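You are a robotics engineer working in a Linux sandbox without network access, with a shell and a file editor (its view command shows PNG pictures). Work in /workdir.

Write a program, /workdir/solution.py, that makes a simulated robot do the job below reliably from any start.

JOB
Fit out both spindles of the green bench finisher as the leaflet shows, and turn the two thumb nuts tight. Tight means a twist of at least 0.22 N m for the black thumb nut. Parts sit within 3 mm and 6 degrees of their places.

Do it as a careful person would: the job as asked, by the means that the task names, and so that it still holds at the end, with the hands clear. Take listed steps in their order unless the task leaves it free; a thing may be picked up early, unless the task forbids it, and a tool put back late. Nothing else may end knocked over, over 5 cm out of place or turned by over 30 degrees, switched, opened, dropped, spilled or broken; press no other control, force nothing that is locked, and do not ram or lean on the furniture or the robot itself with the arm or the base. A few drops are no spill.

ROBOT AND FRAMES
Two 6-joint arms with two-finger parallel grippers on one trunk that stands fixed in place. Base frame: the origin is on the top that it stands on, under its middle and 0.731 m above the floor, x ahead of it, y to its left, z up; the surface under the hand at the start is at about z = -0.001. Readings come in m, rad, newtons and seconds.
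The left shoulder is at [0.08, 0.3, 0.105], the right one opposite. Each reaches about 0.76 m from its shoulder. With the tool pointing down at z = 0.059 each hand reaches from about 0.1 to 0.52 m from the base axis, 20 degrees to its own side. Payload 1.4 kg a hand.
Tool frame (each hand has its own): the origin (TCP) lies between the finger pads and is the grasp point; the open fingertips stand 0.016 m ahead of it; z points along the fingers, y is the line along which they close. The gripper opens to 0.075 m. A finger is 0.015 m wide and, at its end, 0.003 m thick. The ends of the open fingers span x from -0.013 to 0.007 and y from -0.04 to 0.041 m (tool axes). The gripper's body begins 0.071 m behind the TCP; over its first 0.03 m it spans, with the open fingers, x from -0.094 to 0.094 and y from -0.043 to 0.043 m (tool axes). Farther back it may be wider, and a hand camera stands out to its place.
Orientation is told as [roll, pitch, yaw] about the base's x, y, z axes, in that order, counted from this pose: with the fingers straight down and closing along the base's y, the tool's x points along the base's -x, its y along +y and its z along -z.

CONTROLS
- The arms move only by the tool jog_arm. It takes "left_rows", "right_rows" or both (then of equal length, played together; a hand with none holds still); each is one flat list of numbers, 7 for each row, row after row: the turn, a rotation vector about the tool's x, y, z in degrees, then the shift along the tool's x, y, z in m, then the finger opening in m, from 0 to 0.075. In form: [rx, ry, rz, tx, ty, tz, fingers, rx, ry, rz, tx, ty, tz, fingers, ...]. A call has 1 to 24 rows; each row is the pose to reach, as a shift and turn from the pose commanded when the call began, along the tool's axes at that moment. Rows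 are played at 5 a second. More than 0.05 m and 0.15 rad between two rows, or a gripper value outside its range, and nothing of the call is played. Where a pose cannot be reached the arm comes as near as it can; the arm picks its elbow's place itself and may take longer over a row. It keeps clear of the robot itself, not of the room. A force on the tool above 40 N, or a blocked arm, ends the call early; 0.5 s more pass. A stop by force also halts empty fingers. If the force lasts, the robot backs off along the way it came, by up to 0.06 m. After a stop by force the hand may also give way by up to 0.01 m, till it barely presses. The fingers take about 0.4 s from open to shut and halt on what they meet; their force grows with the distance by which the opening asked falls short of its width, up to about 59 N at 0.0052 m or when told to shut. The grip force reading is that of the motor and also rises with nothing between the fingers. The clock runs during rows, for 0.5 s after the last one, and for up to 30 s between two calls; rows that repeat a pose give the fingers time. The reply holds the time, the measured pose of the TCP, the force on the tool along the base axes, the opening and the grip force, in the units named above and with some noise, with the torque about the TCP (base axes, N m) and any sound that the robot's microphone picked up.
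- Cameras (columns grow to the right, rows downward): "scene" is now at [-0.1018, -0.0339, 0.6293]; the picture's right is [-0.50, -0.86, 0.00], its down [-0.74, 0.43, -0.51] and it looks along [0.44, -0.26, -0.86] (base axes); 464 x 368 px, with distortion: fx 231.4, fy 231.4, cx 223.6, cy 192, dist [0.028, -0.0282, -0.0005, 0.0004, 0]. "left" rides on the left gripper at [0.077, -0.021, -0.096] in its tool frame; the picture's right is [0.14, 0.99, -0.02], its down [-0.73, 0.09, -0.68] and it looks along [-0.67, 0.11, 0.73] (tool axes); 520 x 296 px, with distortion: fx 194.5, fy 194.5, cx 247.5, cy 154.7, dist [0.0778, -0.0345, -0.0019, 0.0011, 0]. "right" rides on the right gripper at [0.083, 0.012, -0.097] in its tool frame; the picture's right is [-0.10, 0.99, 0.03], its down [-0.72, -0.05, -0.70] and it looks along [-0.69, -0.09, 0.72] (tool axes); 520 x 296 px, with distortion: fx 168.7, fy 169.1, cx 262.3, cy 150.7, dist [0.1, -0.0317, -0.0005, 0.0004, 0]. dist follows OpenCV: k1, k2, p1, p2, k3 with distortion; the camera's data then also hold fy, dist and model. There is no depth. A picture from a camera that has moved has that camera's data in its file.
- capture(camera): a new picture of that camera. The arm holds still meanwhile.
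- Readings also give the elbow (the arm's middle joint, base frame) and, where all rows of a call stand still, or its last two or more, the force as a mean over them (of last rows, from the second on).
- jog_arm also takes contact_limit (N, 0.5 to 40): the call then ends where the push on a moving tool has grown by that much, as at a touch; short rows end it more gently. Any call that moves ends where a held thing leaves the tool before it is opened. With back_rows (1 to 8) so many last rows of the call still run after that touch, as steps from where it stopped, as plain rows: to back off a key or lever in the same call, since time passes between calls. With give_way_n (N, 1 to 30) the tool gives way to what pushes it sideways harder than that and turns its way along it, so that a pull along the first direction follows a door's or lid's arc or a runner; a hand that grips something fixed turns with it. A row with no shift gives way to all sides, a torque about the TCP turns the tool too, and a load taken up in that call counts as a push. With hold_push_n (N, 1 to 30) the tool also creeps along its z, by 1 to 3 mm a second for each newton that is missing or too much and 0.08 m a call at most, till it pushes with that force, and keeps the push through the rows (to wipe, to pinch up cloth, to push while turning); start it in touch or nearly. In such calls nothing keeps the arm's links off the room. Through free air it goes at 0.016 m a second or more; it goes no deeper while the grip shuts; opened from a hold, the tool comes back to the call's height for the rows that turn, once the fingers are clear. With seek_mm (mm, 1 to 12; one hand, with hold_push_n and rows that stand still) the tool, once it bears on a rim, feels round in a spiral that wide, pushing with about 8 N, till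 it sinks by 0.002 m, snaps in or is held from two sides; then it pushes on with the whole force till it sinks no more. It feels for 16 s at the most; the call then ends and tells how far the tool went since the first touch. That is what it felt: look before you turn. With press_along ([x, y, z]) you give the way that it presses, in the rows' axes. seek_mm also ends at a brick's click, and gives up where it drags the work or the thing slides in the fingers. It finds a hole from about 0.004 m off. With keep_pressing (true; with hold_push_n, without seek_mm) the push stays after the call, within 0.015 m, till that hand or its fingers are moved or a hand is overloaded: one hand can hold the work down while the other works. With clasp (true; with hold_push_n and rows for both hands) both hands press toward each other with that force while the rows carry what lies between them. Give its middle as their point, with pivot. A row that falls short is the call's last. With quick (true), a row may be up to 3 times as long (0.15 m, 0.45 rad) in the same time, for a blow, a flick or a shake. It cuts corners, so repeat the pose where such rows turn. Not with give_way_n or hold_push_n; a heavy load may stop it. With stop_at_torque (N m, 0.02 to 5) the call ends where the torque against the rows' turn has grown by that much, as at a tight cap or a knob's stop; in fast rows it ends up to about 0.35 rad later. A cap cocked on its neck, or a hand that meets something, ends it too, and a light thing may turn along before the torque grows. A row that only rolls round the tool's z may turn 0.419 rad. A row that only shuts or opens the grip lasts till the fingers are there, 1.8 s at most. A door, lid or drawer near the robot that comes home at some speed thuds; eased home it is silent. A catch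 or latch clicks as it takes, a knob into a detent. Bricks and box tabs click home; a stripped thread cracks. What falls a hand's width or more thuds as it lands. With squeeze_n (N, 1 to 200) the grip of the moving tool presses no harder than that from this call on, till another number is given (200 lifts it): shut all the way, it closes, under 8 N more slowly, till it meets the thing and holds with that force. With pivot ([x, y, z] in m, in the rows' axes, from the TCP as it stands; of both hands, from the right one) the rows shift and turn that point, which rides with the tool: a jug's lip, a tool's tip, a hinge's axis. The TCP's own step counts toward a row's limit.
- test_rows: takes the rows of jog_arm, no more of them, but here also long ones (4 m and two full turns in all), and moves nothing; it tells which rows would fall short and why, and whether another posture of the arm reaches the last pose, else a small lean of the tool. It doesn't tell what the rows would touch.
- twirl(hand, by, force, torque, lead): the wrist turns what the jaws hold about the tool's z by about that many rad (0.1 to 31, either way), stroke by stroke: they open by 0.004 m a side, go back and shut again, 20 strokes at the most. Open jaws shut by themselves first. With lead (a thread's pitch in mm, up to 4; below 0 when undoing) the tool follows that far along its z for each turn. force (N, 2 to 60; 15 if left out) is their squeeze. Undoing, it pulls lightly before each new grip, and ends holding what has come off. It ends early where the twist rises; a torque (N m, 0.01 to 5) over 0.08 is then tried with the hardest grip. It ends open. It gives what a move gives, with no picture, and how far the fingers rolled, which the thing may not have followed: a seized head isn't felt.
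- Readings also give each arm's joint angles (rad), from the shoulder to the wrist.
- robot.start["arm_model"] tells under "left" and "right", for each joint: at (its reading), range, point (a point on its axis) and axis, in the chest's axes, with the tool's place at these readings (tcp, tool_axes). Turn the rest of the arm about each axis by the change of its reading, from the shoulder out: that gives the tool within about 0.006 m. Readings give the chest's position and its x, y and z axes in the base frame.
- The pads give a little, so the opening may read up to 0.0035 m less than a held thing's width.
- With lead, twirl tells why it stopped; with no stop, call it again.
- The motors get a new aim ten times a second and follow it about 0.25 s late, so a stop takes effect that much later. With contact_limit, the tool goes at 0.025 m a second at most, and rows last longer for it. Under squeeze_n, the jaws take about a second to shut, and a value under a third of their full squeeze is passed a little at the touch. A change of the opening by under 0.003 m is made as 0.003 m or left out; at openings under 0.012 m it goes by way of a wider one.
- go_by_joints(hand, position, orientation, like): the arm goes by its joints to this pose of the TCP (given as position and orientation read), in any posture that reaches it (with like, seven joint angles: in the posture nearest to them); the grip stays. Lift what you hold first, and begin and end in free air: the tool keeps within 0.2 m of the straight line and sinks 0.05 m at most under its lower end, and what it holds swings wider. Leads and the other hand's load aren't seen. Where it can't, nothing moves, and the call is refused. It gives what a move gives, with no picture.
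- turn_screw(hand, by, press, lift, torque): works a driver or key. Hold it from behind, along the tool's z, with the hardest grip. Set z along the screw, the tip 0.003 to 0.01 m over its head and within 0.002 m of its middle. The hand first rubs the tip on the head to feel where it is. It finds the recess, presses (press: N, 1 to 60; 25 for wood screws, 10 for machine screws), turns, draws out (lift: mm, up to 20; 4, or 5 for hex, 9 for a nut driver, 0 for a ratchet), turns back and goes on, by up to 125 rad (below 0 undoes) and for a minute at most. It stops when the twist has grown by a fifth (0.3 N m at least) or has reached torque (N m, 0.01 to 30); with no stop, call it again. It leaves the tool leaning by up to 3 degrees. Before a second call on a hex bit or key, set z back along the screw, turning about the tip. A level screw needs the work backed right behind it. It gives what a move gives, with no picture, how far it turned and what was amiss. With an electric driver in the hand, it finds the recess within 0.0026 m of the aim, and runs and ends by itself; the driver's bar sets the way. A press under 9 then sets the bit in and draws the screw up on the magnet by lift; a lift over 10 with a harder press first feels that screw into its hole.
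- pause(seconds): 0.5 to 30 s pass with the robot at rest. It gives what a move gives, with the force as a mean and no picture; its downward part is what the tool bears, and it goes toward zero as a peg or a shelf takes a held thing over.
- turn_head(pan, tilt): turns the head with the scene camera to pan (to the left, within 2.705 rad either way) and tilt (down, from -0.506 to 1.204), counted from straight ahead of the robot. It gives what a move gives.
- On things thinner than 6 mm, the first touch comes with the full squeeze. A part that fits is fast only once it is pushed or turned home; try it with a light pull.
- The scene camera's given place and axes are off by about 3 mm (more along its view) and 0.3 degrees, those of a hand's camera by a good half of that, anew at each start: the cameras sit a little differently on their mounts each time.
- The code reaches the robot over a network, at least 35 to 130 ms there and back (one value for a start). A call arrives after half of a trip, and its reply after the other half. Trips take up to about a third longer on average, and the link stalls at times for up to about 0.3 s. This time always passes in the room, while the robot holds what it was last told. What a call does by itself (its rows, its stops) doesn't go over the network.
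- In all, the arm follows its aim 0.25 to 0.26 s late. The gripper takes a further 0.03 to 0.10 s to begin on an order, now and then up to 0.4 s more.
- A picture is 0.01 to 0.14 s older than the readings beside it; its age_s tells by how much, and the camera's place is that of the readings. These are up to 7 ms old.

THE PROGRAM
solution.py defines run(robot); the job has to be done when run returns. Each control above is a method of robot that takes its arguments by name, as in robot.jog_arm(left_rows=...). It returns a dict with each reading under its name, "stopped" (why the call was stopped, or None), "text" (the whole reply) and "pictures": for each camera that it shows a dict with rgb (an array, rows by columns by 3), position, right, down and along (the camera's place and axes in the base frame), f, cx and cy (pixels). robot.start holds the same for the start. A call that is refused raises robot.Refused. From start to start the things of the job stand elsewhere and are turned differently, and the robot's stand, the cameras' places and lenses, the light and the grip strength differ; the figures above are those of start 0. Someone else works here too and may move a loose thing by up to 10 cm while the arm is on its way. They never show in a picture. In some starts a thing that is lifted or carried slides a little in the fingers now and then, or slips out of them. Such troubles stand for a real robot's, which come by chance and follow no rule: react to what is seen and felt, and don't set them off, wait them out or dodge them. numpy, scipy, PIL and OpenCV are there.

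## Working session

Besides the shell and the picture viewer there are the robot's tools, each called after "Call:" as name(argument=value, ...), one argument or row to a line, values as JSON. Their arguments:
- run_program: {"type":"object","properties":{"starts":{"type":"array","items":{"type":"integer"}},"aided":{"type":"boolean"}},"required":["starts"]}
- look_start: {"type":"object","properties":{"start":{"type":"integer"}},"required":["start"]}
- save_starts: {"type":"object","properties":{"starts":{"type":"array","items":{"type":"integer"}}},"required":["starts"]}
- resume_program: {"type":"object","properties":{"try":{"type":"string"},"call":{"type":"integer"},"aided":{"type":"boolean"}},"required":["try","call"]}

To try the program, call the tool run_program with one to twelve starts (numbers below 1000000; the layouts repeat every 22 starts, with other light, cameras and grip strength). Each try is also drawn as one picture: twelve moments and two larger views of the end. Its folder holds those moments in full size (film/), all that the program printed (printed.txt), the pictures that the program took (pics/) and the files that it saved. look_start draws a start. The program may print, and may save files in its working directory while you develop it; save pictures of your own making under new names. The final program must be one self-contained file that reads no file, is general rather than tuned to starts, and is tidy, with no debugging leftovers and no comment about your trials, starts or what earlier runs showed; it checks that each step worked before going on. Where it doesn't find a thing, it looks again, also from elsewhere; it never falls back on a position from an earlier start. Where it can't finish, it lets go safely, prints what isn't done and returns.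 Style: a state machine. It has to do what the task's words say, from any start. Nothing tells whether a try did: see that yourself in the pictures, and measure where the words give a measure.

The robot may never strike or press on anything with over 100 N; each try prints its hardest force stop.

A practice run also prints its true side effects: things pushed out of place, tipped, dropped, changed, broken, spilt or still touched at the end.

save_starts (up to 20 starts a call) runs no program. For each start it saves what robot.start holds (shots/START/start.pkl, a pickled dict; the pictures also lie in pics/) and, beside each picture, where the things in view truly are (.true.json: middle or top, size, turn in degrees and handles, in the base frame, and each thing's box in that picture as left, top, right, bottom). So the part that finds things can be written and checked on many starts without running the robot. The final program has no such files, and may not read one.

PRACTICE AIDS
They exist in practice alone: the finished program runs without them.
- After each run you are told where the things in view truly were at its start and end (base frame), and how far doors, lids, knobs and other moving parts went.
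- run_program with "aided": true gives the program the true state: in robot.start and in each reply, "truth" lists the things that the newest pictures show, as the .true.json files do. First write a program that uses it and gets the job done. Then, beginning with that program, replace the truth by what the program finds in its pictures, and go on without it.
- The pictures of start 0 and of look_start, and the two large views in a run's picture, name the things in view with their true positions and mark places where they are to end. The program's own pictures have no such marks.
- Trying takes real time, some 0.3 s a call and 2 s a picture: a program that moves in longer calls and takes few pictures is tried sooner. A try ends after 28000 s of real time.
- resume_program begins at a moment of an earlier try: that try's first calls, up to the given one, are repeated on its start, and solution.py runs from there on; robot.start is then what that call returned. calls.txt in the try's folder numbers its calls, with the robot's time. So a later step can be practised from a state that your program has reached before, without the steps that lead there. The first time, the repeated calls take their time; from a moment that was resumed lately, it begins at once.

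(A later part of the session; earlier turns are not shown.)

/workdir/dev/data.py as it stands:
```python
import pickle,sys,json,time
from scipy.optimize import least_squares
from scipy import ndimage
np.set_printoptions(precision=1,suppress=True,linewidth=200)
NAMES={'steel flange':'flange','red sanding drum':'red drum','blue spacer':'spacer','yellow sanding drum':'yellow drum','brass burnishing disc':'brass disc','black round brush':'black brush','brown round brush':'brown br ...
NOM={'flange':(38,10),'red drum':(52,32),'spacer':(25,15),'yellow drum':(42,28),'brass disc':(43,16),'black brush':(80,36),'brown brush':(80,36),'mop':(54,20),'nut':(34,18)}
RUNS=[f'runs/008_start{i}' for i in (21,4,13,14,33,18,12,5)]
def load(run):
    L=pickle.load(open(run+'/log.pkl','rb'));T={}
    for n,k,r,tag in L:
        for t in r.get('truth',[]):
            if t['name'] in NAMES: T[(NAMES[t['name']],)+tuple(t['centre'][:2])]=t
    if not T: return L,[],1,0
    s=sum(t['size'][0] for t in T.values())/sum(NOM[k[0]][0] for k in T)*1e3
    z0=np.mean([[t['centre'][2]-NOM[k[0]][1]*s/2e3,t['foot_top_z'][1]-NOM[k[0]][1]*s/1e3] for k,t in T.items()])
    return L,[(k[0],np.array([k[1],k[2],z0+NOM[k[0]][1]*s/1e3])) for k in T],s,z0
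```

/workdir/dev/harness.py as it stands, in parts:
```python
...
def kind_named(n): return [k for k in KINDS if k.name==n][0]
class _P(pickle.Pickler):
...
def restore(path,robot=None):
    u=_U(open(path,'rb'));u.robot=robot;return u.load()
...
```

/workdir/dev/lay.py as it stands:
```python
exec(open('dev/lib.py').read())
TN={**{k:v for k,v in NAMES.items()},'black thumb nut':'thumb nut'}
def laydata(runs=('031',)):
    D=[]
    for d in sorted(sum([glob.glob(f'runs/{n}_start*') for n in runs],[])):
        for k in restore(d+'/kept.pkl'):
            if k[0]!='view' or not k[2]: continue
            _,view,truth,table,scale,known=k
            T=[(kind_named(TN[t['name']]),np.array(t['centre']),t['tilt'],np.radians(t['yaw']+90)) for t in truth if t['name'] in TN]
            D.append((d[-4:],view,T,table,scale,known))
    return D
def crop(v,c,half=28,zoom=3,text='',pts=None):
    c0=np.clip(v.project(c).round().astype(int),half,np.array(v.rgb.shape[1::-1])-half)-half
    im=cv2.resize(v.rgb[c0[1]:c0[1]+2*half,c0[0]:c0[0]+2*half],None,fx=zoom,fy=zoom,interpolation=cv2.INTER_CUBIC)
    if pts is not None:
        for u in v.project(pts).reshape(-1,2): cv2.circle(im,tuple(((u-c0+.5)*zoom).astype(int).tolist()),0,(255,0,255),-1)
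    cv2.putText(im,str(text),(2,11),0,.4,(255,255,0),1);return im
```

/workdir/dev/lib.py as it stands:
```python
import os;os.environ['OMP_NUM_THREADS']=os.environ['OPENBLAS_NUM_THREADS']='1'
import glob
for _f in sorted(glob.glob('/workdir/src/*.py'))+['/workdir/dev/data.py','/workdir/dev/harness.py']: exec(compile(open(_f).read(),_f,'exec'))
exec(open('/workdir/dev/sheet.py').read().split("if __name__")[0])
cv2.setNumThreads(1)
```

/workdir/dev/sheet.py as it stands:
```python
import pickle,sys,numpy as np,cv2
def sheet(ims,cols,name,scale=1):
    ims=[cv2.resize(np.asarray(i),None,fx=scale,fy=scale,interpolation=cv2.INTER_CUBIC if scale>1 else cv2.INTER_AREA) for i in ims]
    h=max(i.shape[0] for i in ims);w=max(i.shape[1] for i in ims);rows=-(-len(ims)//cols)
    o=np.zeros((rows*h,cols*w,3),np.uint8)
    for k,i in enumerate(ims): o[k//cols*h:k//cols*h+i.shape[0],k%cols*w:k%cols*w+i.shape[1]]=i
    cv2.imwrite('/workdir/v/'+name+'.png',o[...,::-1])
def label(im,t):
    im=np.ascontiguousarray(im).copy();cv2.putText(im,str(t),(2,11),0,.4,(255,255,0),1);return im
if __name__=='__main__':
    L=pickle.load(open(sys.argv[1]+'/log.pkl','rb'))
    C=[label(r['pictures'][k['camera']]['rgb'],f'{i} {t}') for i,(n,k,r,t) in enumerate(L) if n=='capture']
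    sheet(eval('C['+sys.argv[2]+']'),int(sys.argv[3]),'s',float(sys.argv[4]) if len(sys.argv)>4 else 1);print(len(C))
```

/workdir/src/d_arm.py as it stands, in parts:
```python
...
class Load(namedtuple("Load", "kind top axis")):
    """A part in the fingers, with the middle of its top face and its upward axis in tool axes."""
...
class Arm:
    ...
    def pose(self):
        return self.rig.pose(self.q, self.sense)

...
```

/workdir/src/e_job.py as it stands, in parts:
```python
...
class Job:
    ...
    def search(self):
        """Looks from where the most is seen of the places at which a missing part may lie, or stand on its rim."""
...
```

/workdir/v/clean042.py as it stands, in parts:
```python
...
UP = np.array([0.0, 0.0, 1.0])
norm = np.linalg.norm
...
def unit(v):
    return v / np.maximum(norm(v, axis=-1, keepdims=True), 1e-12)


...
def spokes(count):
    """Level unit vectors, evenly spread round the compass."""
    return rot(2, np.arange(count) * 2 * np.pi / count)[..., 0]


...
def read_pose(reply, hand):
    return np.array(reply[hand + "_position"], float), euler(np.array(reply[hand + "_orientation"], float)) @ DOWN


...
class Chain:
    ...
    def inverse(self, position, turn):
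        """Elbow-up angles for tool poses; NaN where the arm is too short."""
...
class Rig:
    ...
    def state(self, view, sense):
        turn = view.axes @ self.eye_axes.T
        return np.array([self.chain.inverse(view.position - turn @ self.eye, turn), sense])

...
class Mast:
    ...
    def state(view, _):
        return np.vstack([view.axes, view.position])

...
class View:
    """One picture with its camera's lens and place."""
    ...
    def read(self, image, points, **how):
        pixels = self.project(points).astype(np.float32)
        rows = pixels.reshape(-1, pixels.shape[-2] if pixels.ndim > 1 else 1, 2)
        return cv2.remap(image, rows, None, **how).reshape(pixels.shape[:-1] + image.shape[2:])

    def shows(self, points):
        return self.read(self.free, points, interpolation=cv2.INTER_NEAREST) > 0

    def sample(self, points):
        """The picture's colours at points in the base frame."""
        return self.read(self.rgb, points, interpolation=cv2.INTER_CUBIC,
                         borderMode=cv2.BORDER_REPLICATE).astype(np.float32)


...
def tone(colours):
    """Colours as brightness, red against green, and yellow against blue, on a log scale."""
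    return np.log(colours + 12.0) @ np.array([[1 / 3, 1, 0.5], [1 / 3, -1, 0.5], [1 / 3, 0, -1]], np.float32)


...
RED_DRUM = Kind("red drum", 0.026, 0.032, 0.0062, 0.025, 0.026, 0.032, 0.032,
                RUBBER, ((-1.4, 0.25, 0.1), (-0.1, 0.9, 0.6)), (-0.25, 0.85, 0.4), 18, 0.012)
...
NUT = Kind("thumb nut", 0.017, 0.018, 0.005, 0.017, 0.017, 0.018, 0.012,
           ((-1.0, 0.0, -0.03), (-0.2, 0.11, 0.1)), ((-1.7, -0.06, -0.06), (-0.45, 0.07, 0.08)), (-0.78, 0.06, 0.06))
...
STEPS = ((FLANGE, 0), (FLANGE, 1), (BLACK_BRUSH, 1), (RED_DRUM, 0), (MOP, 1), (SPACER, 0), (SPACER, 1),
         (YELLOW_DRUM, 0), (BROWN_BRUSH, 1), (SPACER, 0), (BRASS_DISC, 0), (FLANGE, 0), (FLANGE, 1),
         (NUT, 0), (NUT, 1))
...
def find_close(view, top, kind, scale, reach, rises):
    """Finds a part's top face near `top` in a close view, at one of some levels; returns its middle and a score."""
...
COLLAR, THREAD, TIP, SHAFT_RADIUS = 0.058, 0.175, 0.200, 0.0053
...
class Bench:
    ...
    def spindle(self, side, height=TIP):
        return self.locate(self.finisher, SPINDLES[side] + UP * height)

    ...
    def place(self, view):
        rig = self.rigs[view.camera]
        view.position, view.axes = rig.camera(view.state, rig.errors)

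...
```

```bash
cd /workdir; cat > dev/t78.py <<'EOF'
exec(open('dev/lay.py').read())
d='runs/044_start5013'
L=pickle.load(open(d+'/log.pkl','rb'))
job=restore(d+'/job635.pkl');b=job.bench;arm=job.arms['right']
print('spindle',b.spindle(0)*1e3,b.scale)
r0=L[197][2];p0,t0=read_pose(r0,'right')
rows=np.array(L[199][1]['right_rows']).reshape(-1,7)
q0=arm.chain.inverse(p0,t0);ax=unit(UP@arm.rig.pose(q0)[1]*[1,0,1])
top=np.array([6.9,0,-2.6])/1e3;mouth=top-ax*RED_DRUM.height*b.scale
for r in rows:
    p=p0+t0@r[3:6];t=t0@Rotation.from_rotvec(np.radians(r[:3])).as_matrix()
    q=arm.chain.inverse(p,t);P,T=arm.rig.pose(q)
    print((P+T@mouth-b.spindle(0))*1e3,np.degrees(np.arccos((T@ax)[2])).round(1))
for i in (199,201,212,213,214):
    q=arm.chain.inverse(*read_pose(L[i][2],'right'));P,T=arm.rig.pose(q);print(i,(P+T@mouth-b.spindle(0))*1e3,np.degrees(np.arccos((T@ax)[2])).round(1))
ims=[cv2.resize(np.array(L[i][2]['pictures']['right']['rgb'])[80:220,200:340,::-1],None,fx=3,fy=3,interpolation=cv2.INTER_CUBIC) for i in (200,246)]
for dd in ('runs/044_start5012','runs/044_start5014'):
    M=pickle.load(open(dd+'/log.pkl','rb'))
    c=[r for n,k,r,t in M if n=='capture' and t=='thread' and abs(r['right_width']-0.05)<.004]
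    ims.append(cv2.resize(np.array(c[0]['pictures']['right']['rgb'])[80:220,200:340,::-1],None,fx=3,fy=3,interpolation=cv2.INTER_CUBIC))
cv2.imwrite('v/a.png',np.hstack(ims))
EOF
python3 dev/t78.py; grep -h "^  load" runs/04[1-4]_start*/out.txt | awk '{print $2}' | sort -n | awk '{a[NR]=$1} END{print NR; for(i=1;i<=40;i++) printf "%s ",a[i]; print ""; print a[int(NR*.05)],a[int(NR*.1)],a[int(NR*.5)]}'
```

```text
spindle [ 388.8 -166.7  203.3] 1.0569878014531227
[ -88.8  -61.4 -140.1] 3.0
[ -82.   -62.1 -136.8] 3.6
[ -78.1  -61.9 -126.1] 3.1
[ -77.8  -53.7 -114.2] 3.2
[-73.1 -53.6 -97.7] 2.0
[-71.9 -48.7 -86.2] 2.0
[-69.7 -44.  -74.4] 1.9
[-62.8 -42.4 -61.5] 2.9
[-57.9 -38.1 -49. ] 2.8
[-53.  -34.6 -37. ] 2.8
[-48.6 -30.7 -25.6] 2.8
[-48.5 -22.9 -21.3] 3.5
[-45.3 -20.1 -13.1] 3.5
[-42.3 -17.3  -5.2] 3.4
[-36.9 -14.4  -0. ] 3.5
[-17.   -3.1   1.8] 1.9
[-5.1  1.5  0.5] 2.0
[ 6.7  5.5 -0.5] 1.9
[ 6.7  5.5 -0.5] 1.9
199 [-13.3 -12.6  19. ] 2.4
201 [-10.9 -11.8  19.2] 3.5
212 [ -7.2 -13.3  17.6] 5.1
213 [-10.2 -10.1  22.5] 0.6
214 [-0.3  1.7 21.4] 0.3
701
0.35 0.36 0.37 0.43 0.43 0.43 0.44 0.45 0.45 0.45 0.47 0.47 0.48 0.48 0.49 0.5 0.5 0.5 0.5 0.51 0.51 0.51 0.51 0.51 0.52 0.52 0.52 0.52 0.52 0.53 0.53 0.53 0.53 0.53 0.53 0.54 0.54 0.54 0.54 0.54 
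0.53 0.57 0.68Traceback (most recent call last):
  File "/workdir/dev/t78.py", line 19, in <module>
    c=[r for n,k,r,t in M if n=='capture' and t=='thread' and abs(r['right_width']-0.05)<.004]
                                                                  ~^^^^^^^^^^^^^^^
KeyError: 'right_width'
```

View /workdir/v/a.png

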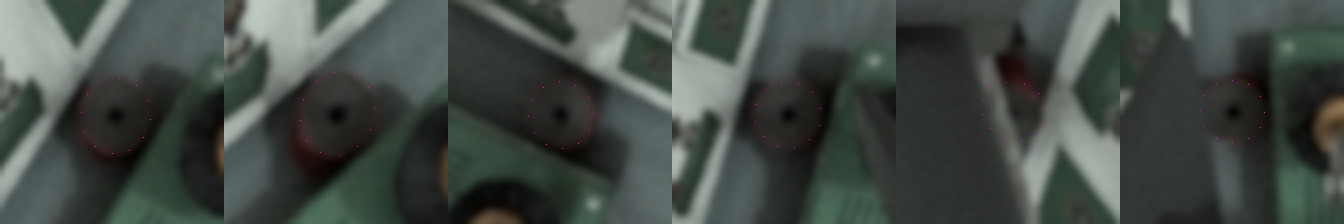

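```bash
cd /workdir; cat > dev/t78b.py <<'EOF'
import pickle,numpy as np,cv2
L=pickle.load(open('runs/044_start5013/log.pkl','rb'))
def cr(r): return cv2.resize(np.clip(np.array(r['pictures']['right']['rgb'])[80:220,200:340,::-1]*1.6,0,255).astype(np.uint8),None,fx=2.7,fy=2.7,interpolation=cv2.INTER_CUBIC)
ims=[cr(L[i][2]) for i in (200,246)]
for dd in ('runs/044_start5012','runs/044_start5014'):
    M=pickle.load(open(dd+'/log.pkl','rb'))
    c=[M[i][2] for i in range(1,len(M)) if M[i][0]=='capture' and M[i][3]=='thread' and .046<M[i-1][2].get('right_width',0)]
    ims.append(cr(c[0]))
cv2.imwrite('v/held.png',np.hstack(ims))
for i in (195,197,199): print(L[i][2]['text'][-520:])
EOF
python3 dev/t78b.py; grep -h -A3 "plan red drum" runs/04[34]_start*/out.txt | grep load
```

```text
n: [0.2999, -0.2208, 0.012]
right_orientation: [0.082, 0.527, 2.723]
right_ft_force: [0.3, 2.1, 0.7]
right_mean force: [2.2, 2.68, -0.27]
right_wrist_torque: [-0.1, -0.01, 0.0]
right_width: 0.0517
right_grip_force: 14.6
right_joint angles: [0.81, -0.101, 0.0, 2.606, 0.532, 2.094, -1.92]
right_elbow: [0.0552, -0.3048, 0.3681]
right joints allow a turn about the tool's z of: [4.189, 0.0]
chest position: [-0.0, -0.0, 0.1049]
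chest axes: [[1.0, 0.0, 0.0], [0.0, 1.0, 0.0], [0.0, 0.0, 1.0]]
head pan, tilt: [-0.45, 0.948]
, 0.2719, 0.343]
right_position: [0.2981, -0.2243, 0.0833]
right_orientation: [0.101, 0.526, 2.735]
right_ft_force: [-1.1, -1.6, -4.5]
right_wrist_torque: [0.13, -0.06, -0.03]
right_width: 0.0513
right_grip_force: 15.0
right_joint angles: [0.805, -0.281, 0.0, 2.416, 0.911, 2.096, -1.929]
right_elbow: [0.023, -0.3379, 0.3591]
right joints allow a turn about the tool's z of: [4.363, 0.0]
chest position: [-0.0, -0.0, 0.1049]
chest axes: [[1.0, 0.0, 0.0], [0.0, 1.0, 0.0], [0.0, 0.0, 1.0]]
head pan, tilt: [-0.45, 0.948]
.2719, 0.343]
right_position: [0.3814, -0.1843, 0.2427]
right_orientation: [0.141, 0.508, 2.681]
right_ft_force: [-9.3, -3.8, 0.6]
right_wrist_torque: [0.04, 0.17, -0.04]
right_width: 0.05
right_grip_force: 13.2
right_joint angles: [0.698, 0.103, 0.0, 1.421, 1.545, 2.093, -1.965]
right_elbow: [0.0961, -0.2701, 0.3679]
right joints allow a turn about the tool's z of: [1.047, 0.0]
chest position: [-0.0, -0.0, 0.1049]
chest axes: [[1.0, 0.0, 0.0001], [0.0, 1.0, 0.0], [-0.0001, 0.0, 1.0]]
head pan, tilt: [-0.45, 0.948]
  load 0.8 [ 4.1 -0.  -2.1] [ 4.5 -1.5 -2. ]
  load 0.77 [ 3.2  0.  -3.2] [ 2.5  0.6 -5.6]
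  load 0.76 [ 4.1  0.  -2.2] [ 4.8 -0.9 -1.9]
  load 0.74 [ 4.2 -0.  -3.4] [ 2.1  0.2 -2.2]
  load 0.67 [ 4.7 -0.  -3.4] [ 5.5 -3.1 -3.2]
  load 0.7 [ 4.8  0.  -4.8] [ 7.6  0.2 -3.4]
  load 0.76 [ 6.4 -0.  -3. ] [ 6.3  0.3 -3. ]
  load 0.68 [ 7.4 -0.  -3.4] [ 7.1 -1.5 -3.7]
  load 0.77 [ 5.2  0.  -4.4] [ 6.2 -0.7 -6.1]
  load 0.74 [ 4.2 -0.  -4.9] [ 3.1 -1.4 -5.3]
  load 0.74 [ 5.5  0.  -5. ] [ 5.9 -1.7 -4.9]
  load 0.73 [ 5.2 -0.  -4.1] [ 4.9  0.1 -4.2]
  load 0.35 [ 6.9  0.  -2.6] [3.7 0.2 7.1]
  load 0.74 [ 3.6  0.  -2.2] [ 3.6  0.  -2.2]
  load 0.7 [ 6.1 -0.  -3.9] [ 5.5 -1.7 -4.2]
  load 0.72 [ 3.3  0.  -1.2] [ 2.3 -2.1  0.5]
  load 0.78 [ 4.   0.  -2.9] [ 2.9 -2.4 -1.2]
  load 0.8 [ 4.2 -0.  -4.6] [ 4.9  0.3 -4.3]
  load 0.81 [ 6.  -0.  -4.6] [ 7.1 -1.7 -4. ]
  load 0.55 [ 3.9  0.  -2.7] [ 3.8  2.1 -2.8]
  load 0.77 [ 5.6 -0.  -3.4] [ 4.6 -1.9 -1.7]
  load 0.67 [ 5.6 -0.  -4.7] [ 6.  -1.7 -4.6]
```

View /workdir/v/held.png

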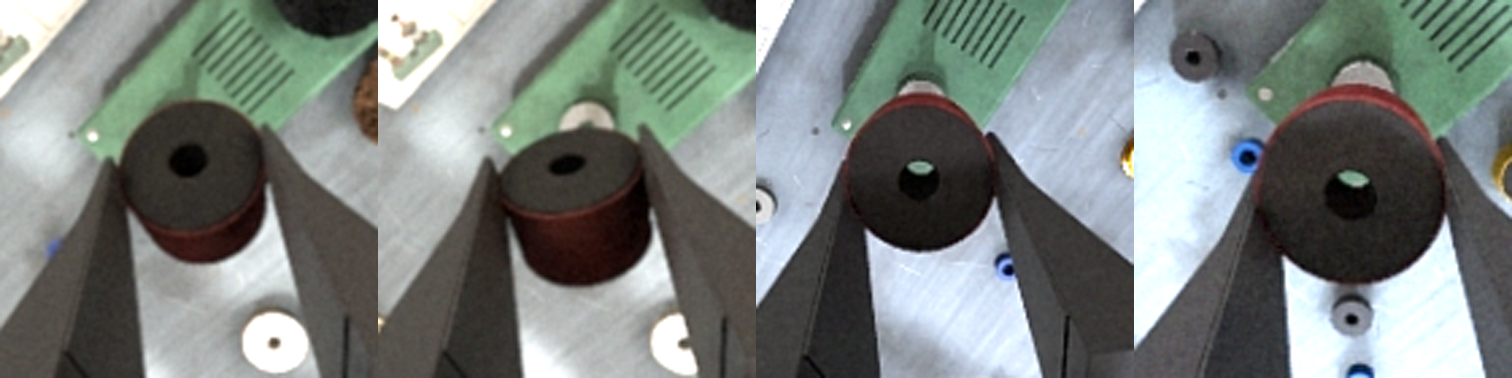

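```bash
cd /workdir; sed -n '/^class View/,$p' src/a_geometry.py; grep -n "def place" -A8 src/c_bench.py; grep -n "def note_table_tone" -A14 src/c_bench.py; grep -n "COLLAR\|THREAD\|^BODY\|TIP" src/c_bench.py | head; cat dev/sub.py
```

```text
class View:
    """One picture with its camera's lens and place."""

    def __init__(self, camera, picture):
        self.camera = camera
        self.rgb = np.asarray(picture["rgb"])
        self.focal = np.array([picture["f"], picture.get("fy", picture["f"])])
        self.centre = np.array([picture["cx"], picture["cy"]]) - 0.5
        self.dist = np.array(picture.get("dist", np.zeros(5)), float)
        self.axes = Rotation.from_matrix(np.column_stack([picture[k] for k in ("right", "down", "along")])).as_matrix()
        self.position = np.array(picture["position"], float)
        self.state = self.table_tone = None
        self.free = np.ones(self.rgb.shape[:2], np.uint8)
        corner = norm(np.maximum(self.centre, self.rgb.shape[1::-1] - self.centre) / self.focal)
        radii = np.linspace(0, 4, 400)
        bent = self._bend(np.column_stack([radii, 0 * radii]))[:, 0]
        self.widest = radii[np.argmax((bent > 1.3 * corner) | (np.gradient(bent, radii) < 0.3) | (radii > 3.9))]

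    def _bend(self, xy):
        k1, k2, p1, p2, k3 = self.dist
        x, y = xy[..., 0], xy[..., 1]
        r2 = x * x + y * y
        gain = 1 + r2 * (k1 + r2 * (k2 + r2 * k3))
        return np.stack([x * gain + 2 * p1 * x * y + p2 * (r2 + 2 * x * x),
                         y * gain + p1 * (r2 + 2 * y * y) + 2 * p2 * x * y], axis=-1)

    def project(self, points):
        """Pixels of points in the base frame; far outside the picture for points out of sight."""
        local = (points - self.position) @ self.axes
        xy = local[..., :2] / np.maximum(local[..., 2:], 1e-4)
        hidden = np.sum(xy * xy, axis=-1, keepdims=True) > self.widest ** 2
        return np.where(hidden, -1e4, self._bend(np.where(hidden, 0, xy)) * self.focal + self.centre)

    def slide(self, point, level):
        """The point at another level on the same line of sight."""
        return self.position + (point - self.position) * (level - self.position[2]) / (point[2] - self.position[2])

    def grain(self, point):
        """The length that a pixel spans at a point."""
        return max((point - self.position) @ self.axes[:, 2], 0.02) / self.focal[0]

    def cover(self, cloud):
        """Marks what a convex body hides."""
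        pixels = self.project(cloud).reshape(-1, 2)
        pixels = pixels[pixels[:, 0] > -5e3].astype(np.int32)
        if len(pixels) > 2:
            cv2.fillConvexPoly(self.free, cv2.convexHull(pixels), 0)

    def read(self, image, points, **how):
        pixels = self.project(points).astype(np.float32)
        rows = pixels.reshape(-1, pixels.shape[-2] if pixels.ndim > 1 else 1, 2)
        return cv2.remap(image, rows, None, **how).reshape(pixels.shape[:-1] + image.shape[2:])

    def shows(self, points):
        return self.read(self.free, points, interpolation=cv2.INTER_NEAREST) > 0

    def sample(self, points):
        """The picture's colours at points in the base frame."""
        return self.read(self.rgb, points, interpolation=cv2.INTER_CUBIC,
                         borderMode=cv2.BORDER_REPLICATE).astype(np.float32)


205:    def place(self, view):
206-        rig = self.rigs[view.camera]
207-        view.position, view.axes = rig.camera(view.state, rig.errors)
208-
209-    # -------- reading pictures
210-
211-    def mask(self, view, floor=0.0):
212-        """Marks what hides the table, or the finisher's top, in a view, and notes the table's tone there."""
213-        for box in filter(None, (None if floor else self.body(), self.leaflet)):
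220:    def note_table_tone(self, view):
221-        points = PLAN[::5, ::5].reshape(-1, 3) + UP * self.table
222-        points = points[(points[:, 0] > 0.1) & (points[:, 1] > -0.6) & (points[:, 1] < 0.2)]
223-        points = points[view.shows(points) & (unit(view.position - points)[:, 2] > 0.35)]
224-        view.table_tone = np.median(tone(view.sample(points) if len(points) > 20 else view.rgb.reshape(-1, 3)), axis=0)
225-
226-    def detect(self, view, floor=0.0):
227-        """The verdicts on everything in a view that looks like a part lying on the table, or on the finisher's top."""
228-        level = self.table + floor * self.scale
229-        grid = lattice(np.arange(-0.02, 0.72, 0.0015), np.arange(-0.78, 0.34, 0.0015), [level + 0.018])
230-        usable = view.shows(grid) & (unit(view.position - grid)[..., 2] > 0.45)
231-        if floor:
232-            usable &= self.body().distance(grid) < 0.019
233-        if usable.sum() < 500:
234-            return []
4:BODY = np.array([0.110, 0.256, 0.050])
7:COLLAR, THREAD, TIP, SHAFT_RADIUS = 0.058, 0.175, 0.200, 0.0053
127:    def spindle(self, side, height=TIP):
132:        return self.spindle(side, COLLAR + sum(kind.height for kind in self.stacks[side]))
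149:        tops = COLLAR + np.cumsum([kind.height for kind in kinds])
217:                view.cover(np.linspace(self.spindle(side, COLLAR), post.top, 8)[:, None] + spokes(16) * post.radius)
def sub(f,a,b):
    f='/workdir/src/'+{'a':'a_geometry','b':'b_parts','c':'c_bench','d':'d_arm','e':'e_job'}[f]+'.py'
    s=open(f).read(); assert s.count(a)==1,(f,a,s.count(a)); open(f,'w').write(s.replace(a,b))
def between(f,a,b,new):
    f='/workdir/src/'+{'a':'a_geometry','b':'b_parts','c':'c_bench','d':'d_arm','e':'e_job'}[f]+'.py'
    s=open(f).read(); i=s.index(a); j=s.index(b,i+1) if b else len(s); open(f,'w').write(s[:i]+new+s[j:])
```

```bash
cd /workdir; cat > dev/t79.py <<'EOF'
exec(open('dev/lay.py').read())
import re,copy
OUT=[]
for d in sorted(glob.glob('runs/04[1-4]_start*')):
    L=pickle.load(open(d+'/log.pkl','rb'))
    job=restore(sorted(glob.glob(d+'/job*.pkl'),key=lambda f:int(re.findall(r'job(\d+)',f)[0]))[-1])
    b=job.bench;arm=job.arms['right'];loads=[]
    for line in open(d+'/out.txt'):
        m=re.search(r'plan ([a-z ]+) \[',line)
        if m: kind=kind_named(m[1])
        if line.startswith('  load'): loads.append([kind,np.array(re.findall(r'\[(.*?)\]',line)[0].split(),float)/1e3,0])
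        if line.startswith('   try'): loads[-1][2]+=1
    for i,(n,k,r,t) in enumerate(L):
        if n=='jog_arm' and 'right_rows' in k:
            arm.q=arm.chain.inverse(*read_pose(r,'right'))
            if t=='pick' and 'grip' in r['_fn']: ax=unit(UP@arm.pose()[1]*[1,0,1])
        if n=='capture' and t=='thread':
            kind,top,tries=loads.pop(0)
            v=View('right',r['pictures']['right']);v.state=b.rigs['right'].state(v,arm.sense);b.place(v);v.free[:]=1
            OUT.append((d[5:8]+d[-5:],i,v,Load(kind,top,ax),arm.pose(),b.scale,tries))
_P(open('v/loads.pkl','wb')).dump(OUT);print(len(OUT))
EOF
time python3 dev/t79.py; ls -la v/loads.pkl
```

```text
701
-rw-r--r-- 1 agent agent 432238165 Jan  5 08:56 v/loads.pkl
real	0m5.532s
user	0m3.156s
sys	0m2.155s
```

```bash
cd /workdir; cat > dev/t80.py <<'EOF'
exec(open('dev/lay.py').read())
import copy,time
D=restore('v/loads.pkl')[int(sys.argv[1])::2]
T=(-.9,-.6,-.3,0,.3,.6,.9);R=[]
for name,i,v,load,(p,t),scale,tries in D:
    top=p+t@load.top;s=[]
    for tilt in T:
        w=copy.copy(v);M=Rotation.from_rotvec(tilt*t[:,1]).as_matrix()
        w.position,w.axes=top+M@(v.position-top),M@v.axes
        s.append(find_close(w,top,load.kind,scale,.02,np.arange(-0.016,0.0061,0.002)))
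    R.append((name,i,load.kind.name,tries,[x[1] for x in s],[(x[0]-top) for x in s]))
pickle.dump(R,open(f'v/tilt{sys.argv[1]}.pkl','wb'))
EOF
time (python3 dev/t80.py 0 & python3 dev/t80.py 1; wait)
cat > dev/t81.py <<'EOF'
import pickle,numpy as np
np.set_printoptions(precision=2,suppress=True,linewidth=200)
R=pickle.load(open('v/tilt0.pkl','rb'))+pickle.load(open('v/tilt1.pkl','rb'))
R.sort(key=lambda r:r[4][3]-max(r[4]))
for r in R[:22]: print(*r[:4],np.array(r[4]),(r[5][int(np.argmax(r[4]))]*1e3).round())
print()
R.sort(key=lambda r:max(r[4][2:5])-max(r[4][:2]+r[4][5:]))
for r in R[:12]: print(*r[:4],np.array(r[4]),(r[5][int(np.argmax(r[4]))]*1e3).round())
print(np.bincount([np.argmax(r[4]) for r in R]))
for n in ('041','042','043','044'): print(n,np.percentile([r[4][3] for r in R if r[0][:3]==n],[2,5,10,50]),np.bincount([r[3] for r in R if r[0][:3]==n]))
EOF
python3 dev/t81.py
```

```text
044t5013 200 red drum 4 [0.38 0.45 0.43 0.42 0.42 0.67 0.63] [  9.  -6. -16.]
043t5005 569 spacer 1 [0.36 0.56 0.64 0.6  0.59 0.62 0.7 ] [4. 2. 0.]
041t4010 43 flange 1 [0.29 0.4  0.54 0.54 0.58 0.64 0.43] [ 2. -1. -2.]
043t5004 71 flange 1 [0.34 0.41 0.61 0.63 0.66 0.72 0.5 ] [ 1. -2.  0.]
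043t5006 83 flange 1 [0.37 0.4  0.49 0.49 0.53 0.58 0.44] [ 2. -3. -2.]
044t5013 246 red drum 4 [0.46 0.48 0.34 0.43 0.41 0.52 0.43] [-10.   6.  -6.]
043t5005 898 thumb nut 1 [0.39 0.56 0.61 0.61 0.6  0.66 0.68] [0. 5. 0.]
043t5005 869 thumb nut 0 [0.35 0.56 0.63 0.62 0.61 0.67 0.69] [ 1.  6. -2.]
041t4008 49 flange 2 [0.29 0.38 0.47 0.55 0.57 0.62 0.4 ] [ 3. -1.  0.]
042t4008 49 flange 1 [0.3  0.39 0.47 0.54 0.56 0.61 0.38] [ 3. -0.  0.]
043t5006 55 flange 1 [0.33 0.39 0.43 0.47 0.49 0.55 0.44] [ 1. -1. -2.]
042t4016 79 flange 1 [0.26 0.33 0.41 0.47 0.51 0.54 0.39] [ 4. -1. -4.]
041t4005 560 thumb nut 2 [0.35 0.59 0.59 0.63 0.65 0.7  0.57] [ 5.  0. -2.]
042t4018 82 flange 1 [0.31 0.42 0.55 0.63 0.63 0.69 0.43] [1. 0. 0.]
042t4014 501 flange 1 [0.29 0.47 0.63 0.67 0.73 0.68 0.48] [ 0.  3. -4.]
044t5017 70 flange 1 [0.29 0.41 0.56 0.59 0.61 0.66 0.55] [ 5. -1. -4.]
042t4014 67 flange 1 [0.33 0.39 0.59 0.65 0.66 0.71 0.43] [ 2. -2.  0.]
044t5021 66 flange 1 [0.29 0.41 0.53 0.59 0.6  0.65 0.52] [ 3. -1. -4.]
043t5011 55 flange 1 [0.23 0.34 0.5  0.57 0.59 0.63 0.43] [ 2. -1. -2.]
044t5012 430 spacer 1 [0.32 0.48 0.55 0.58 0.59 0.61 0.63] [ 1. -3.  0.]
044t5014 91 flange 1 [0.3  0.37 0.54 0.59 0.62 0.65 0.47] [ 1.  2. -4.]
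044t5013 950 thumb nut 2 [0.33 0.49 0.5  0.53 0.56 0.58 0.37] [0. 0. 2.]

044t5013 200 red drum 4 [0.38 0.45 0.43 0.42 0.42 0.67 0.63] [  9.  -6. -16.]
044t5013 246 red drum 4 [0.46 0.48 0.34 0.43 0.41 0.52 0.43] [-10.   6.  -6.]
043t5005 898 thumb nut 1 [0.39 0.56 0.61 0.61 0.6  0.66 0.68] [0. 5. 0.]
043t5005 569 spacer 1 [0.36 0.56 0.64 0.6  0.59 0.62 0.7 ] [4. 2. 0.]
042t4018 82 flange 1 [0.31 0.42 0.55 0.63 0.63 0.69 0.43] [1. 0. 0.]
043t5005 869 thumb nut 0 [0.35 0.56 0.63 0.62 0.61 0.67 0.69] [ 1.  6. -2.]
043t5004 71 flange 1 [0.34 0.41 0.61 0.63 0.66 0.72 0.5 ] [ 1. -2.  0.]
041t4010 43 flange 1 [0.29 0.4  0.54 0.54 0.58 0.64 0.43] [ 2. -1. -2.]
043t5006 55 flange 1 [0.33 0.39 0.43 0.47 0.49 0.55 0.44] [ 1. -1. -2.]
044t5021 66 flange 1 [0.29 0.41 0.53 0.59 0.6  0.65 0.52] [ 3. -1. -4.]
042t4019 619 thumb nut 4 [0.35 0.59 0.67 0.75 0.74 0.8  0.58] [1. 0. 0.]
042t4008 49 flange 1 [0.3  0.39 0.47 0.54 0.56 0.61 0.38] [ 3. -0.  0.]
[  0   1  16 386 168 119  11]
041 [0.51 0.54 0.57 0.67] [  0 132  21   5  11]
042 [0.52 0.55 0.58 0.68] [  1 155  17   6  17]
043 [0.52 0.56 0.58 0.68] [  3 140  16   1   5]
044 [0.43 0.51 0.54 0.67] [  0 135  19   6  11]
real	2m23.145s
user	4m42.724s
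sys	0m0.475s
```

```bash
cd /workdir; rm v/loads.pkl; cat > dev/t82.py <<'EOF'
import glob,re,numpy as np
R=[]
for d in sorted(glob.glob('runs/02[3-9]_start*')+glob.glob('runs/03*_start*')+glob.glob('runs/04*_start*')):
    try: f=open(d+'/out.txt')
    except OSError: continue
    for line in f:
        m=re.search(r'plan ([a-z ]+) \[',line)
        if m: kind=m[1]
        if line.startswith('  load'):
            a,b=[np.array(x.split(),float) for x in re.findall(r'\[(.*?)\]',line)[:2]];s=float(line.split()[1])
            R.append([round(s-.01*np.linalg.norm(a-b),2),s,(b-a).round(1).tolist(),kind,d,0])
        if line.startswith('   try'): R[-1][-1]+=1
R.sort();print(len(R))
for r in R[:32]: print(*r)
EOF
python3 dev/t82.py
cat > dev/t83.py <<'EOF'
exec(open('dev/lib.py').read())
P=defaultdict(list);N=defaultdict(list)
def meas(v,top,kind,scale):
    seen,score=find_close(v,top,kind,scale,.006,[0.])
    out=[score]
    for sh in (.6,.75,.85):
        pts=seen+spokes(32)*(kind.hole+(kind.face-kind.hole)*sh)*scale;pts=pts[v.shows(pts)]
        t=tone(v.sample(pts))-v.table_tone
        out.append(np.percentile(t[:,1],25)-kind.top[0][1])
    return out
for d in sorted(glob.glob('runs/02[3-8]_start*')+glob.glob('runs/03[6-9]_start*')+glob.glob('runs/04*_start*')):
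    try: K=restore(d+'/kept.pkl')
    except Exception as e: continue
    for k in K:
        if k[0]=='on' and len(k)==7:
            _,v,side,stack,tip,top,scale=k
            if '041_start4008' in d and side==0 and len(stack)>=4: continue
            ks=[a for a,s in STEPS if s==side]
            kind=ks[len(stack)]
            if '5013' in d and side==0 and len(stack)>=1:
                if len(stack)==1: print('5013',np.round(meas(v,top,kind,scale),2).tolist())
                continue
            P[side,len(stack),kind.name].append(meas(v,top,kind,scale))
            if len(stack)+1<len(ks):
                nx=ks[len(stack)+1]
                t2=top+UP*nx.height*scale if nx!=NUT else top+UP*(TIP*scale+.011-(COLLAR+sum(a.height for a in ks[:-1]))*scale)
                N[side,len(stack)+1,nx.name].append(meas(v,t2,nx,scale))
for k in sorted(P):
    p=np.array(P[k]);n=np.array(N.get(k,[[0]*4]))
    print(k,len(p),'pos min',p.min(0).round(2).tolist(),'2nd',np.sort(p,0)[1].round(2).tolist(),'| neg max',n.max(0).round(2).tolist(),'neg 90%',np.percentile(n,90,axis=0).round(2).tolist())
EOF
time python3 dev/t83.py
```

```text
1547
0.17 0.32 [-14.7, -2.4, 1.8] brown brush runs/036_start3011 5
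0.25 0.35 [-3.2, 0.2, 9.7] red drum runs/044_start5013 4
0.25 0.36 [9.1, -6.5, -1.5] red drum runs/044_start5013 3
0.26 0.43 [-14.8, 0.8, -9.0] red drum runs/044_start5013 4
0.31 0.37 [-5.1, -2.0, 1.6] red drum runs/044_start5013 4
0.33 0.43 [8.7, 1.7, 4.0] spacer runs/041_start4008 1
0.37 0.42 [1.7, -4.9, -1.2] thumb nut runs/030_start2209 0
0.39 0.43 [-1.3, -1.3, 3.8] flange runs/041_start4007 1
0.4 0.43 [0.2, -1.0, 2.3] flange runs/040_start3021 1
0.41 0.45 [-1.2, -0.9, 3.9] flange runs/036_start3018 1
0.41 0.45 [-0.6, 0.2, 4.2] flange runs/026_start1016 1
0.42 0.43 [-1.1, -0.5, -0.4] flange runs/025_start40 1
0.42 0.45 [-0.9, 2.0, 1.8] flange runs/044_start5020 1
0.43 0.44 [0.0, 1.4, 0.0] thumb nut runs/044_start5020 1
0.43 0.44 [0.3, -1.4, 0.2] thumb nut runs/025_start31 3
0.43 0.45 [0.9, 2.0, 0.4] flange runs/044_start5020 1
0.44 0.45 [0.4, -0.4, 0.1] flange runs/041_start4007 4
0.44 0.48 [-1.4, 1.0, 3.8] flange runs/043_start5006 1
0.44 0.49 [-2.2, -2.1, 3.4] flange runs/040_start3021 1
0.45 0.47 [-1.6, 0.6, 1.5] flange runs/043_start5006 1
0.45 0.47 [1.3, -1.4, 0.5] flange runs/042_start4016 1
0.45 0.48 [2.4, -1.5, -1.2] thumb nut runs/042_start4022 4
0.45 0.48 [2.8, 1.7, 1.1] thumb nut runs/030_start2209 5
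0.45 0.5 [-0.2, -3.1, 4.2] flange runs/043_start5005 1
0.45 0.52 [-2.1, -3.5, 5.6] mop runs/042_start4016 1
0.46 0.5 [2.5, -0.8, 3.2] flange runs/030_start2206 1
0.46 0.53 [5.2, 0.3, -4.0] thumb nut runs/041_start4001 2
0.47 0.48 [0.0, 0.8, 0.0] flange runs/026_start1013 2
0.47 0.49 [-0.8, 0.9, 1.8] flange runs/039_start3005 1
0.47 0.49 [1.4, -1.5, 0.6] thumb nut runs/042_start4013 1
0.47 0.55 [-5.7, -3.2, 4.1] spacer runs/041_start4011 2
0.48 0.49 [0.5, -1.2, 0.2] spacer runs/040_start3021 1
5013 [0.30000001192092896, -0.20999999344348907, -0.2199999988079071, -0.2199999988079071]
(0, 0, 'flange') 90 pos min [0.5299999713897705, 0.009999999776482582, 0.009999999776482582, -0.009999999776482582] 2nd [0.550000011920929, 0.019999999552965164, 0.009999999776482582, -0.009999999776482582] | neg max [0, 0, 0, 0] neg 90% [0.0, 0.0, 0.0, 0.0]
(0, 1, 'red drum') 89 pos min [0.23999999463558197, 0.0, 0.019999999552965164, 0.019999999552965164] 2nd [0.2800000011920929, 0.009999999776482582, 0.029999999329447746, 0.03999999910593033] | neg max [0.3400000035762787, -0.05999999865889549, -0.14000000059604645, -0.15000000596046448] neg 90% [0.30000001192092896, -0.09000000357627869, -0.1599999964237213, -0.17000000178813934]
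(0, 2, 'spacer') 88 pos min [0.27000001072883606, 0.03999999910593033, 0.09000000357627869, 0.11999999731779099] 2nd [0.30000001192092896, 0.03999999910593033, 0.10000000149011612, 0.12999999523162842] | neg max [0.38999998569488525, 0.5400000214576721, 0.5400000214576721, 0.5400000214576721] neg 90% [0.23000000417232513, 0.5099999904632568, 0.5199999809265137, 0.5199999809265137]
(0, 3, 'yellow drum') 88 pos min [0.47999998927116394, 0.009999999776482582, 0.009999999776482582, 0.03999999910593033] 2nd [0.47999998927116394, 0.019999999552965164, 0.009999999776482582, 0.03999999910593033] | neg max [0.5799999833106995, 0.05000000074505806, 0.07000000029802322, 0.09000000357627869] neg 90% [0.46000000834465027, 0.029999999329447746, 0.05999999865889549, 0.07000000029802322]
(0, 4, 'spacer') 87 pos min [0.4099999964237213, 0.0, 0.0, 0.05999999865889549] 2nd [0.4099999964237213, 0.029999999329447746, 0.03999999910593033, 0.07999999821186066] | neg max [0.5299999713897705, 0.5400000214576721, 0.5400000214576721, 0.5400000214576721] neg 90% [0.47999998927116394, 0.5199999809265137, 0.5299999713897705, 0.5299999713897705]
(0, 5, 'brass disc') 84 pos min [0.6000000238418579, 0.14000000059604645, 0.12999999523162842, 0.07000000029802322] 2nd [0.6000000238418579, 0.15000000596046448, 0.15000000596046448, 0.07000000029802322] | neg max [0.5299999713897705, 0.05000000074505806, 0.09000000357627869, 0.009999999776482582] neg 90% [0.4300000071525574, 0.009999999776482582, -0.12999999523162842, -0.17000000178813934]
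(0, 6, 'flange') 84 pos min [0.4699999988079071, -0.019999999552965164, -0.009999999776482582, -0.0] 2nd [0.47999998927116394, 0.0, 0.0, 0.0] | neg max [0.8500000238418579, 0.46000000834465027, 0.46000000834465027, 0.44999998807907104] neg 90% [0.7900000214576721, 0.4000000059604645, 0.4000000059604645, 0.3799999952316284]
(0, 7, 'thumb nut') 84 pos min [0.5199999809265137, 0.0, 0.0, -0.019999999552965164] 2nd [0.550000011920929, 0.009999999776482582, 0.0, -0.019999999552965164] | neg max [0.6800000071525574, 0.07999999821186066, 0.05999999865889549, 0.05999999865889549] neg 90% [0.6100000143051147, 0.07000000029802322, 0.05000000074505806, 0.029999999329447746]
(1, 0, 'flange') 90 pos min [0.46000000834465027, 0.009999999776482582, -0.0, -0.019999999552965164] 2nd [0.49000000953674316, 0.009999999776482582, 0.0, -0.019999999552965164] | neg max [0, 0, 0, 0] neg 90% [0.0, 0.0, 0.0, 0.0]
(1, 1, 'black brush') 90 pos min [0.6000000238418579, -0.019999999552965164, -0.029999999329447746, -0.029999999329447746] 2nd [0.6200000047683716, -0.019999999552965164, -0.019999999552965164, -0.029999999329447746] | neg max [0.7200000286102295, -0.14000000059604645, -0.1599999964237213, -0.20000000298023224] neg 90% [0.6399999856948853, -0.15000000596046448, -0.18000000715255737, -0.2199999988079071]
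(1, 2, 'mop') 89 pos min [0.6800000071525574, 0.019999999552965164, 0.019999999552965164, 0.009999999776482582] 2nd [0.6800000071525574, 0.019999999552965164, 0.019999999552965164, 0.009999999776482582] | neg max [0.49000000953674316, 0.07000000029802322, 0.05999999865889549, 0.03999999910593033] neg 90% [0.4300000071525574, 0.05999999865889549, 0.03999999910593033, 0.019999999552965164]
(1, 3, 'spacer') 89 pos min [0.44999998807907104, -0.009999999776482582, 0.05000000074505806, 0.07000000029802322] 2nd [0.4699999988079071, 0.009999999776482582, 0.11999999731779099, 0.2199999988079071] | neg max [0.3799999952316284, 0.5400000214576721, 0.5400000214576721, 0.5400000214576721] neg 90% [0.27000001072883606, 0.5199999809265137, 0.5299999713897705, 0.5299999713897705]
(1, 4, 'brown brush') 90 pos min [0.30000001192092896, -0.0, 0.0, 0.0] 2nd [0.6899999976158142, 0.009999999776482582, 0.009999999776482582, 0.009999999776482582] | neg max [0.5799999833106995, -0.12999999523162842, -0.11999999731779099, -0.11999999731779099] neg 90% [0.5199999809265137, -0.14000000059604645, -0.12999999523162842, -0.12999999523162842]
(1, 5, 'flange') 85 pos min [0.6700000166893005, 0.019999999552965164, 0.019999999552965164, 0.019999999552965164] 2nd [0.6899999976158142, 0.019999999552965164, 0.019999999552965164, 0.029999999329447746] | neg max [0.7699999809265137, 0.36000001430511475, 0.3400000035762787, 0.36000001430511475] neg 90% [0.6200000047683716, 0.3199999928474426, 0.3199999928474426, 0.33000001311302185]
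(1, 6, 'thumb nut') 85 pos min [0.4000000059604645, -0.029999999329447746, 0.029999999329447746, 0.029999999329447746] 2nd [0.4099999964237213, 0.019999999552965164, 0.03999999910593033, 0.03999999910593033] | neg max [0.7900000214576721, 0.09000000357627869, 0.10000000149011612, 0.10999999940395355] neg 90% [0.7200000286102295, 0.05999999865889549, 0.07000000029802322, 0.09000000357627869]
real	0m15.206s
user	0m14.498s
sys	0m0.390s
```

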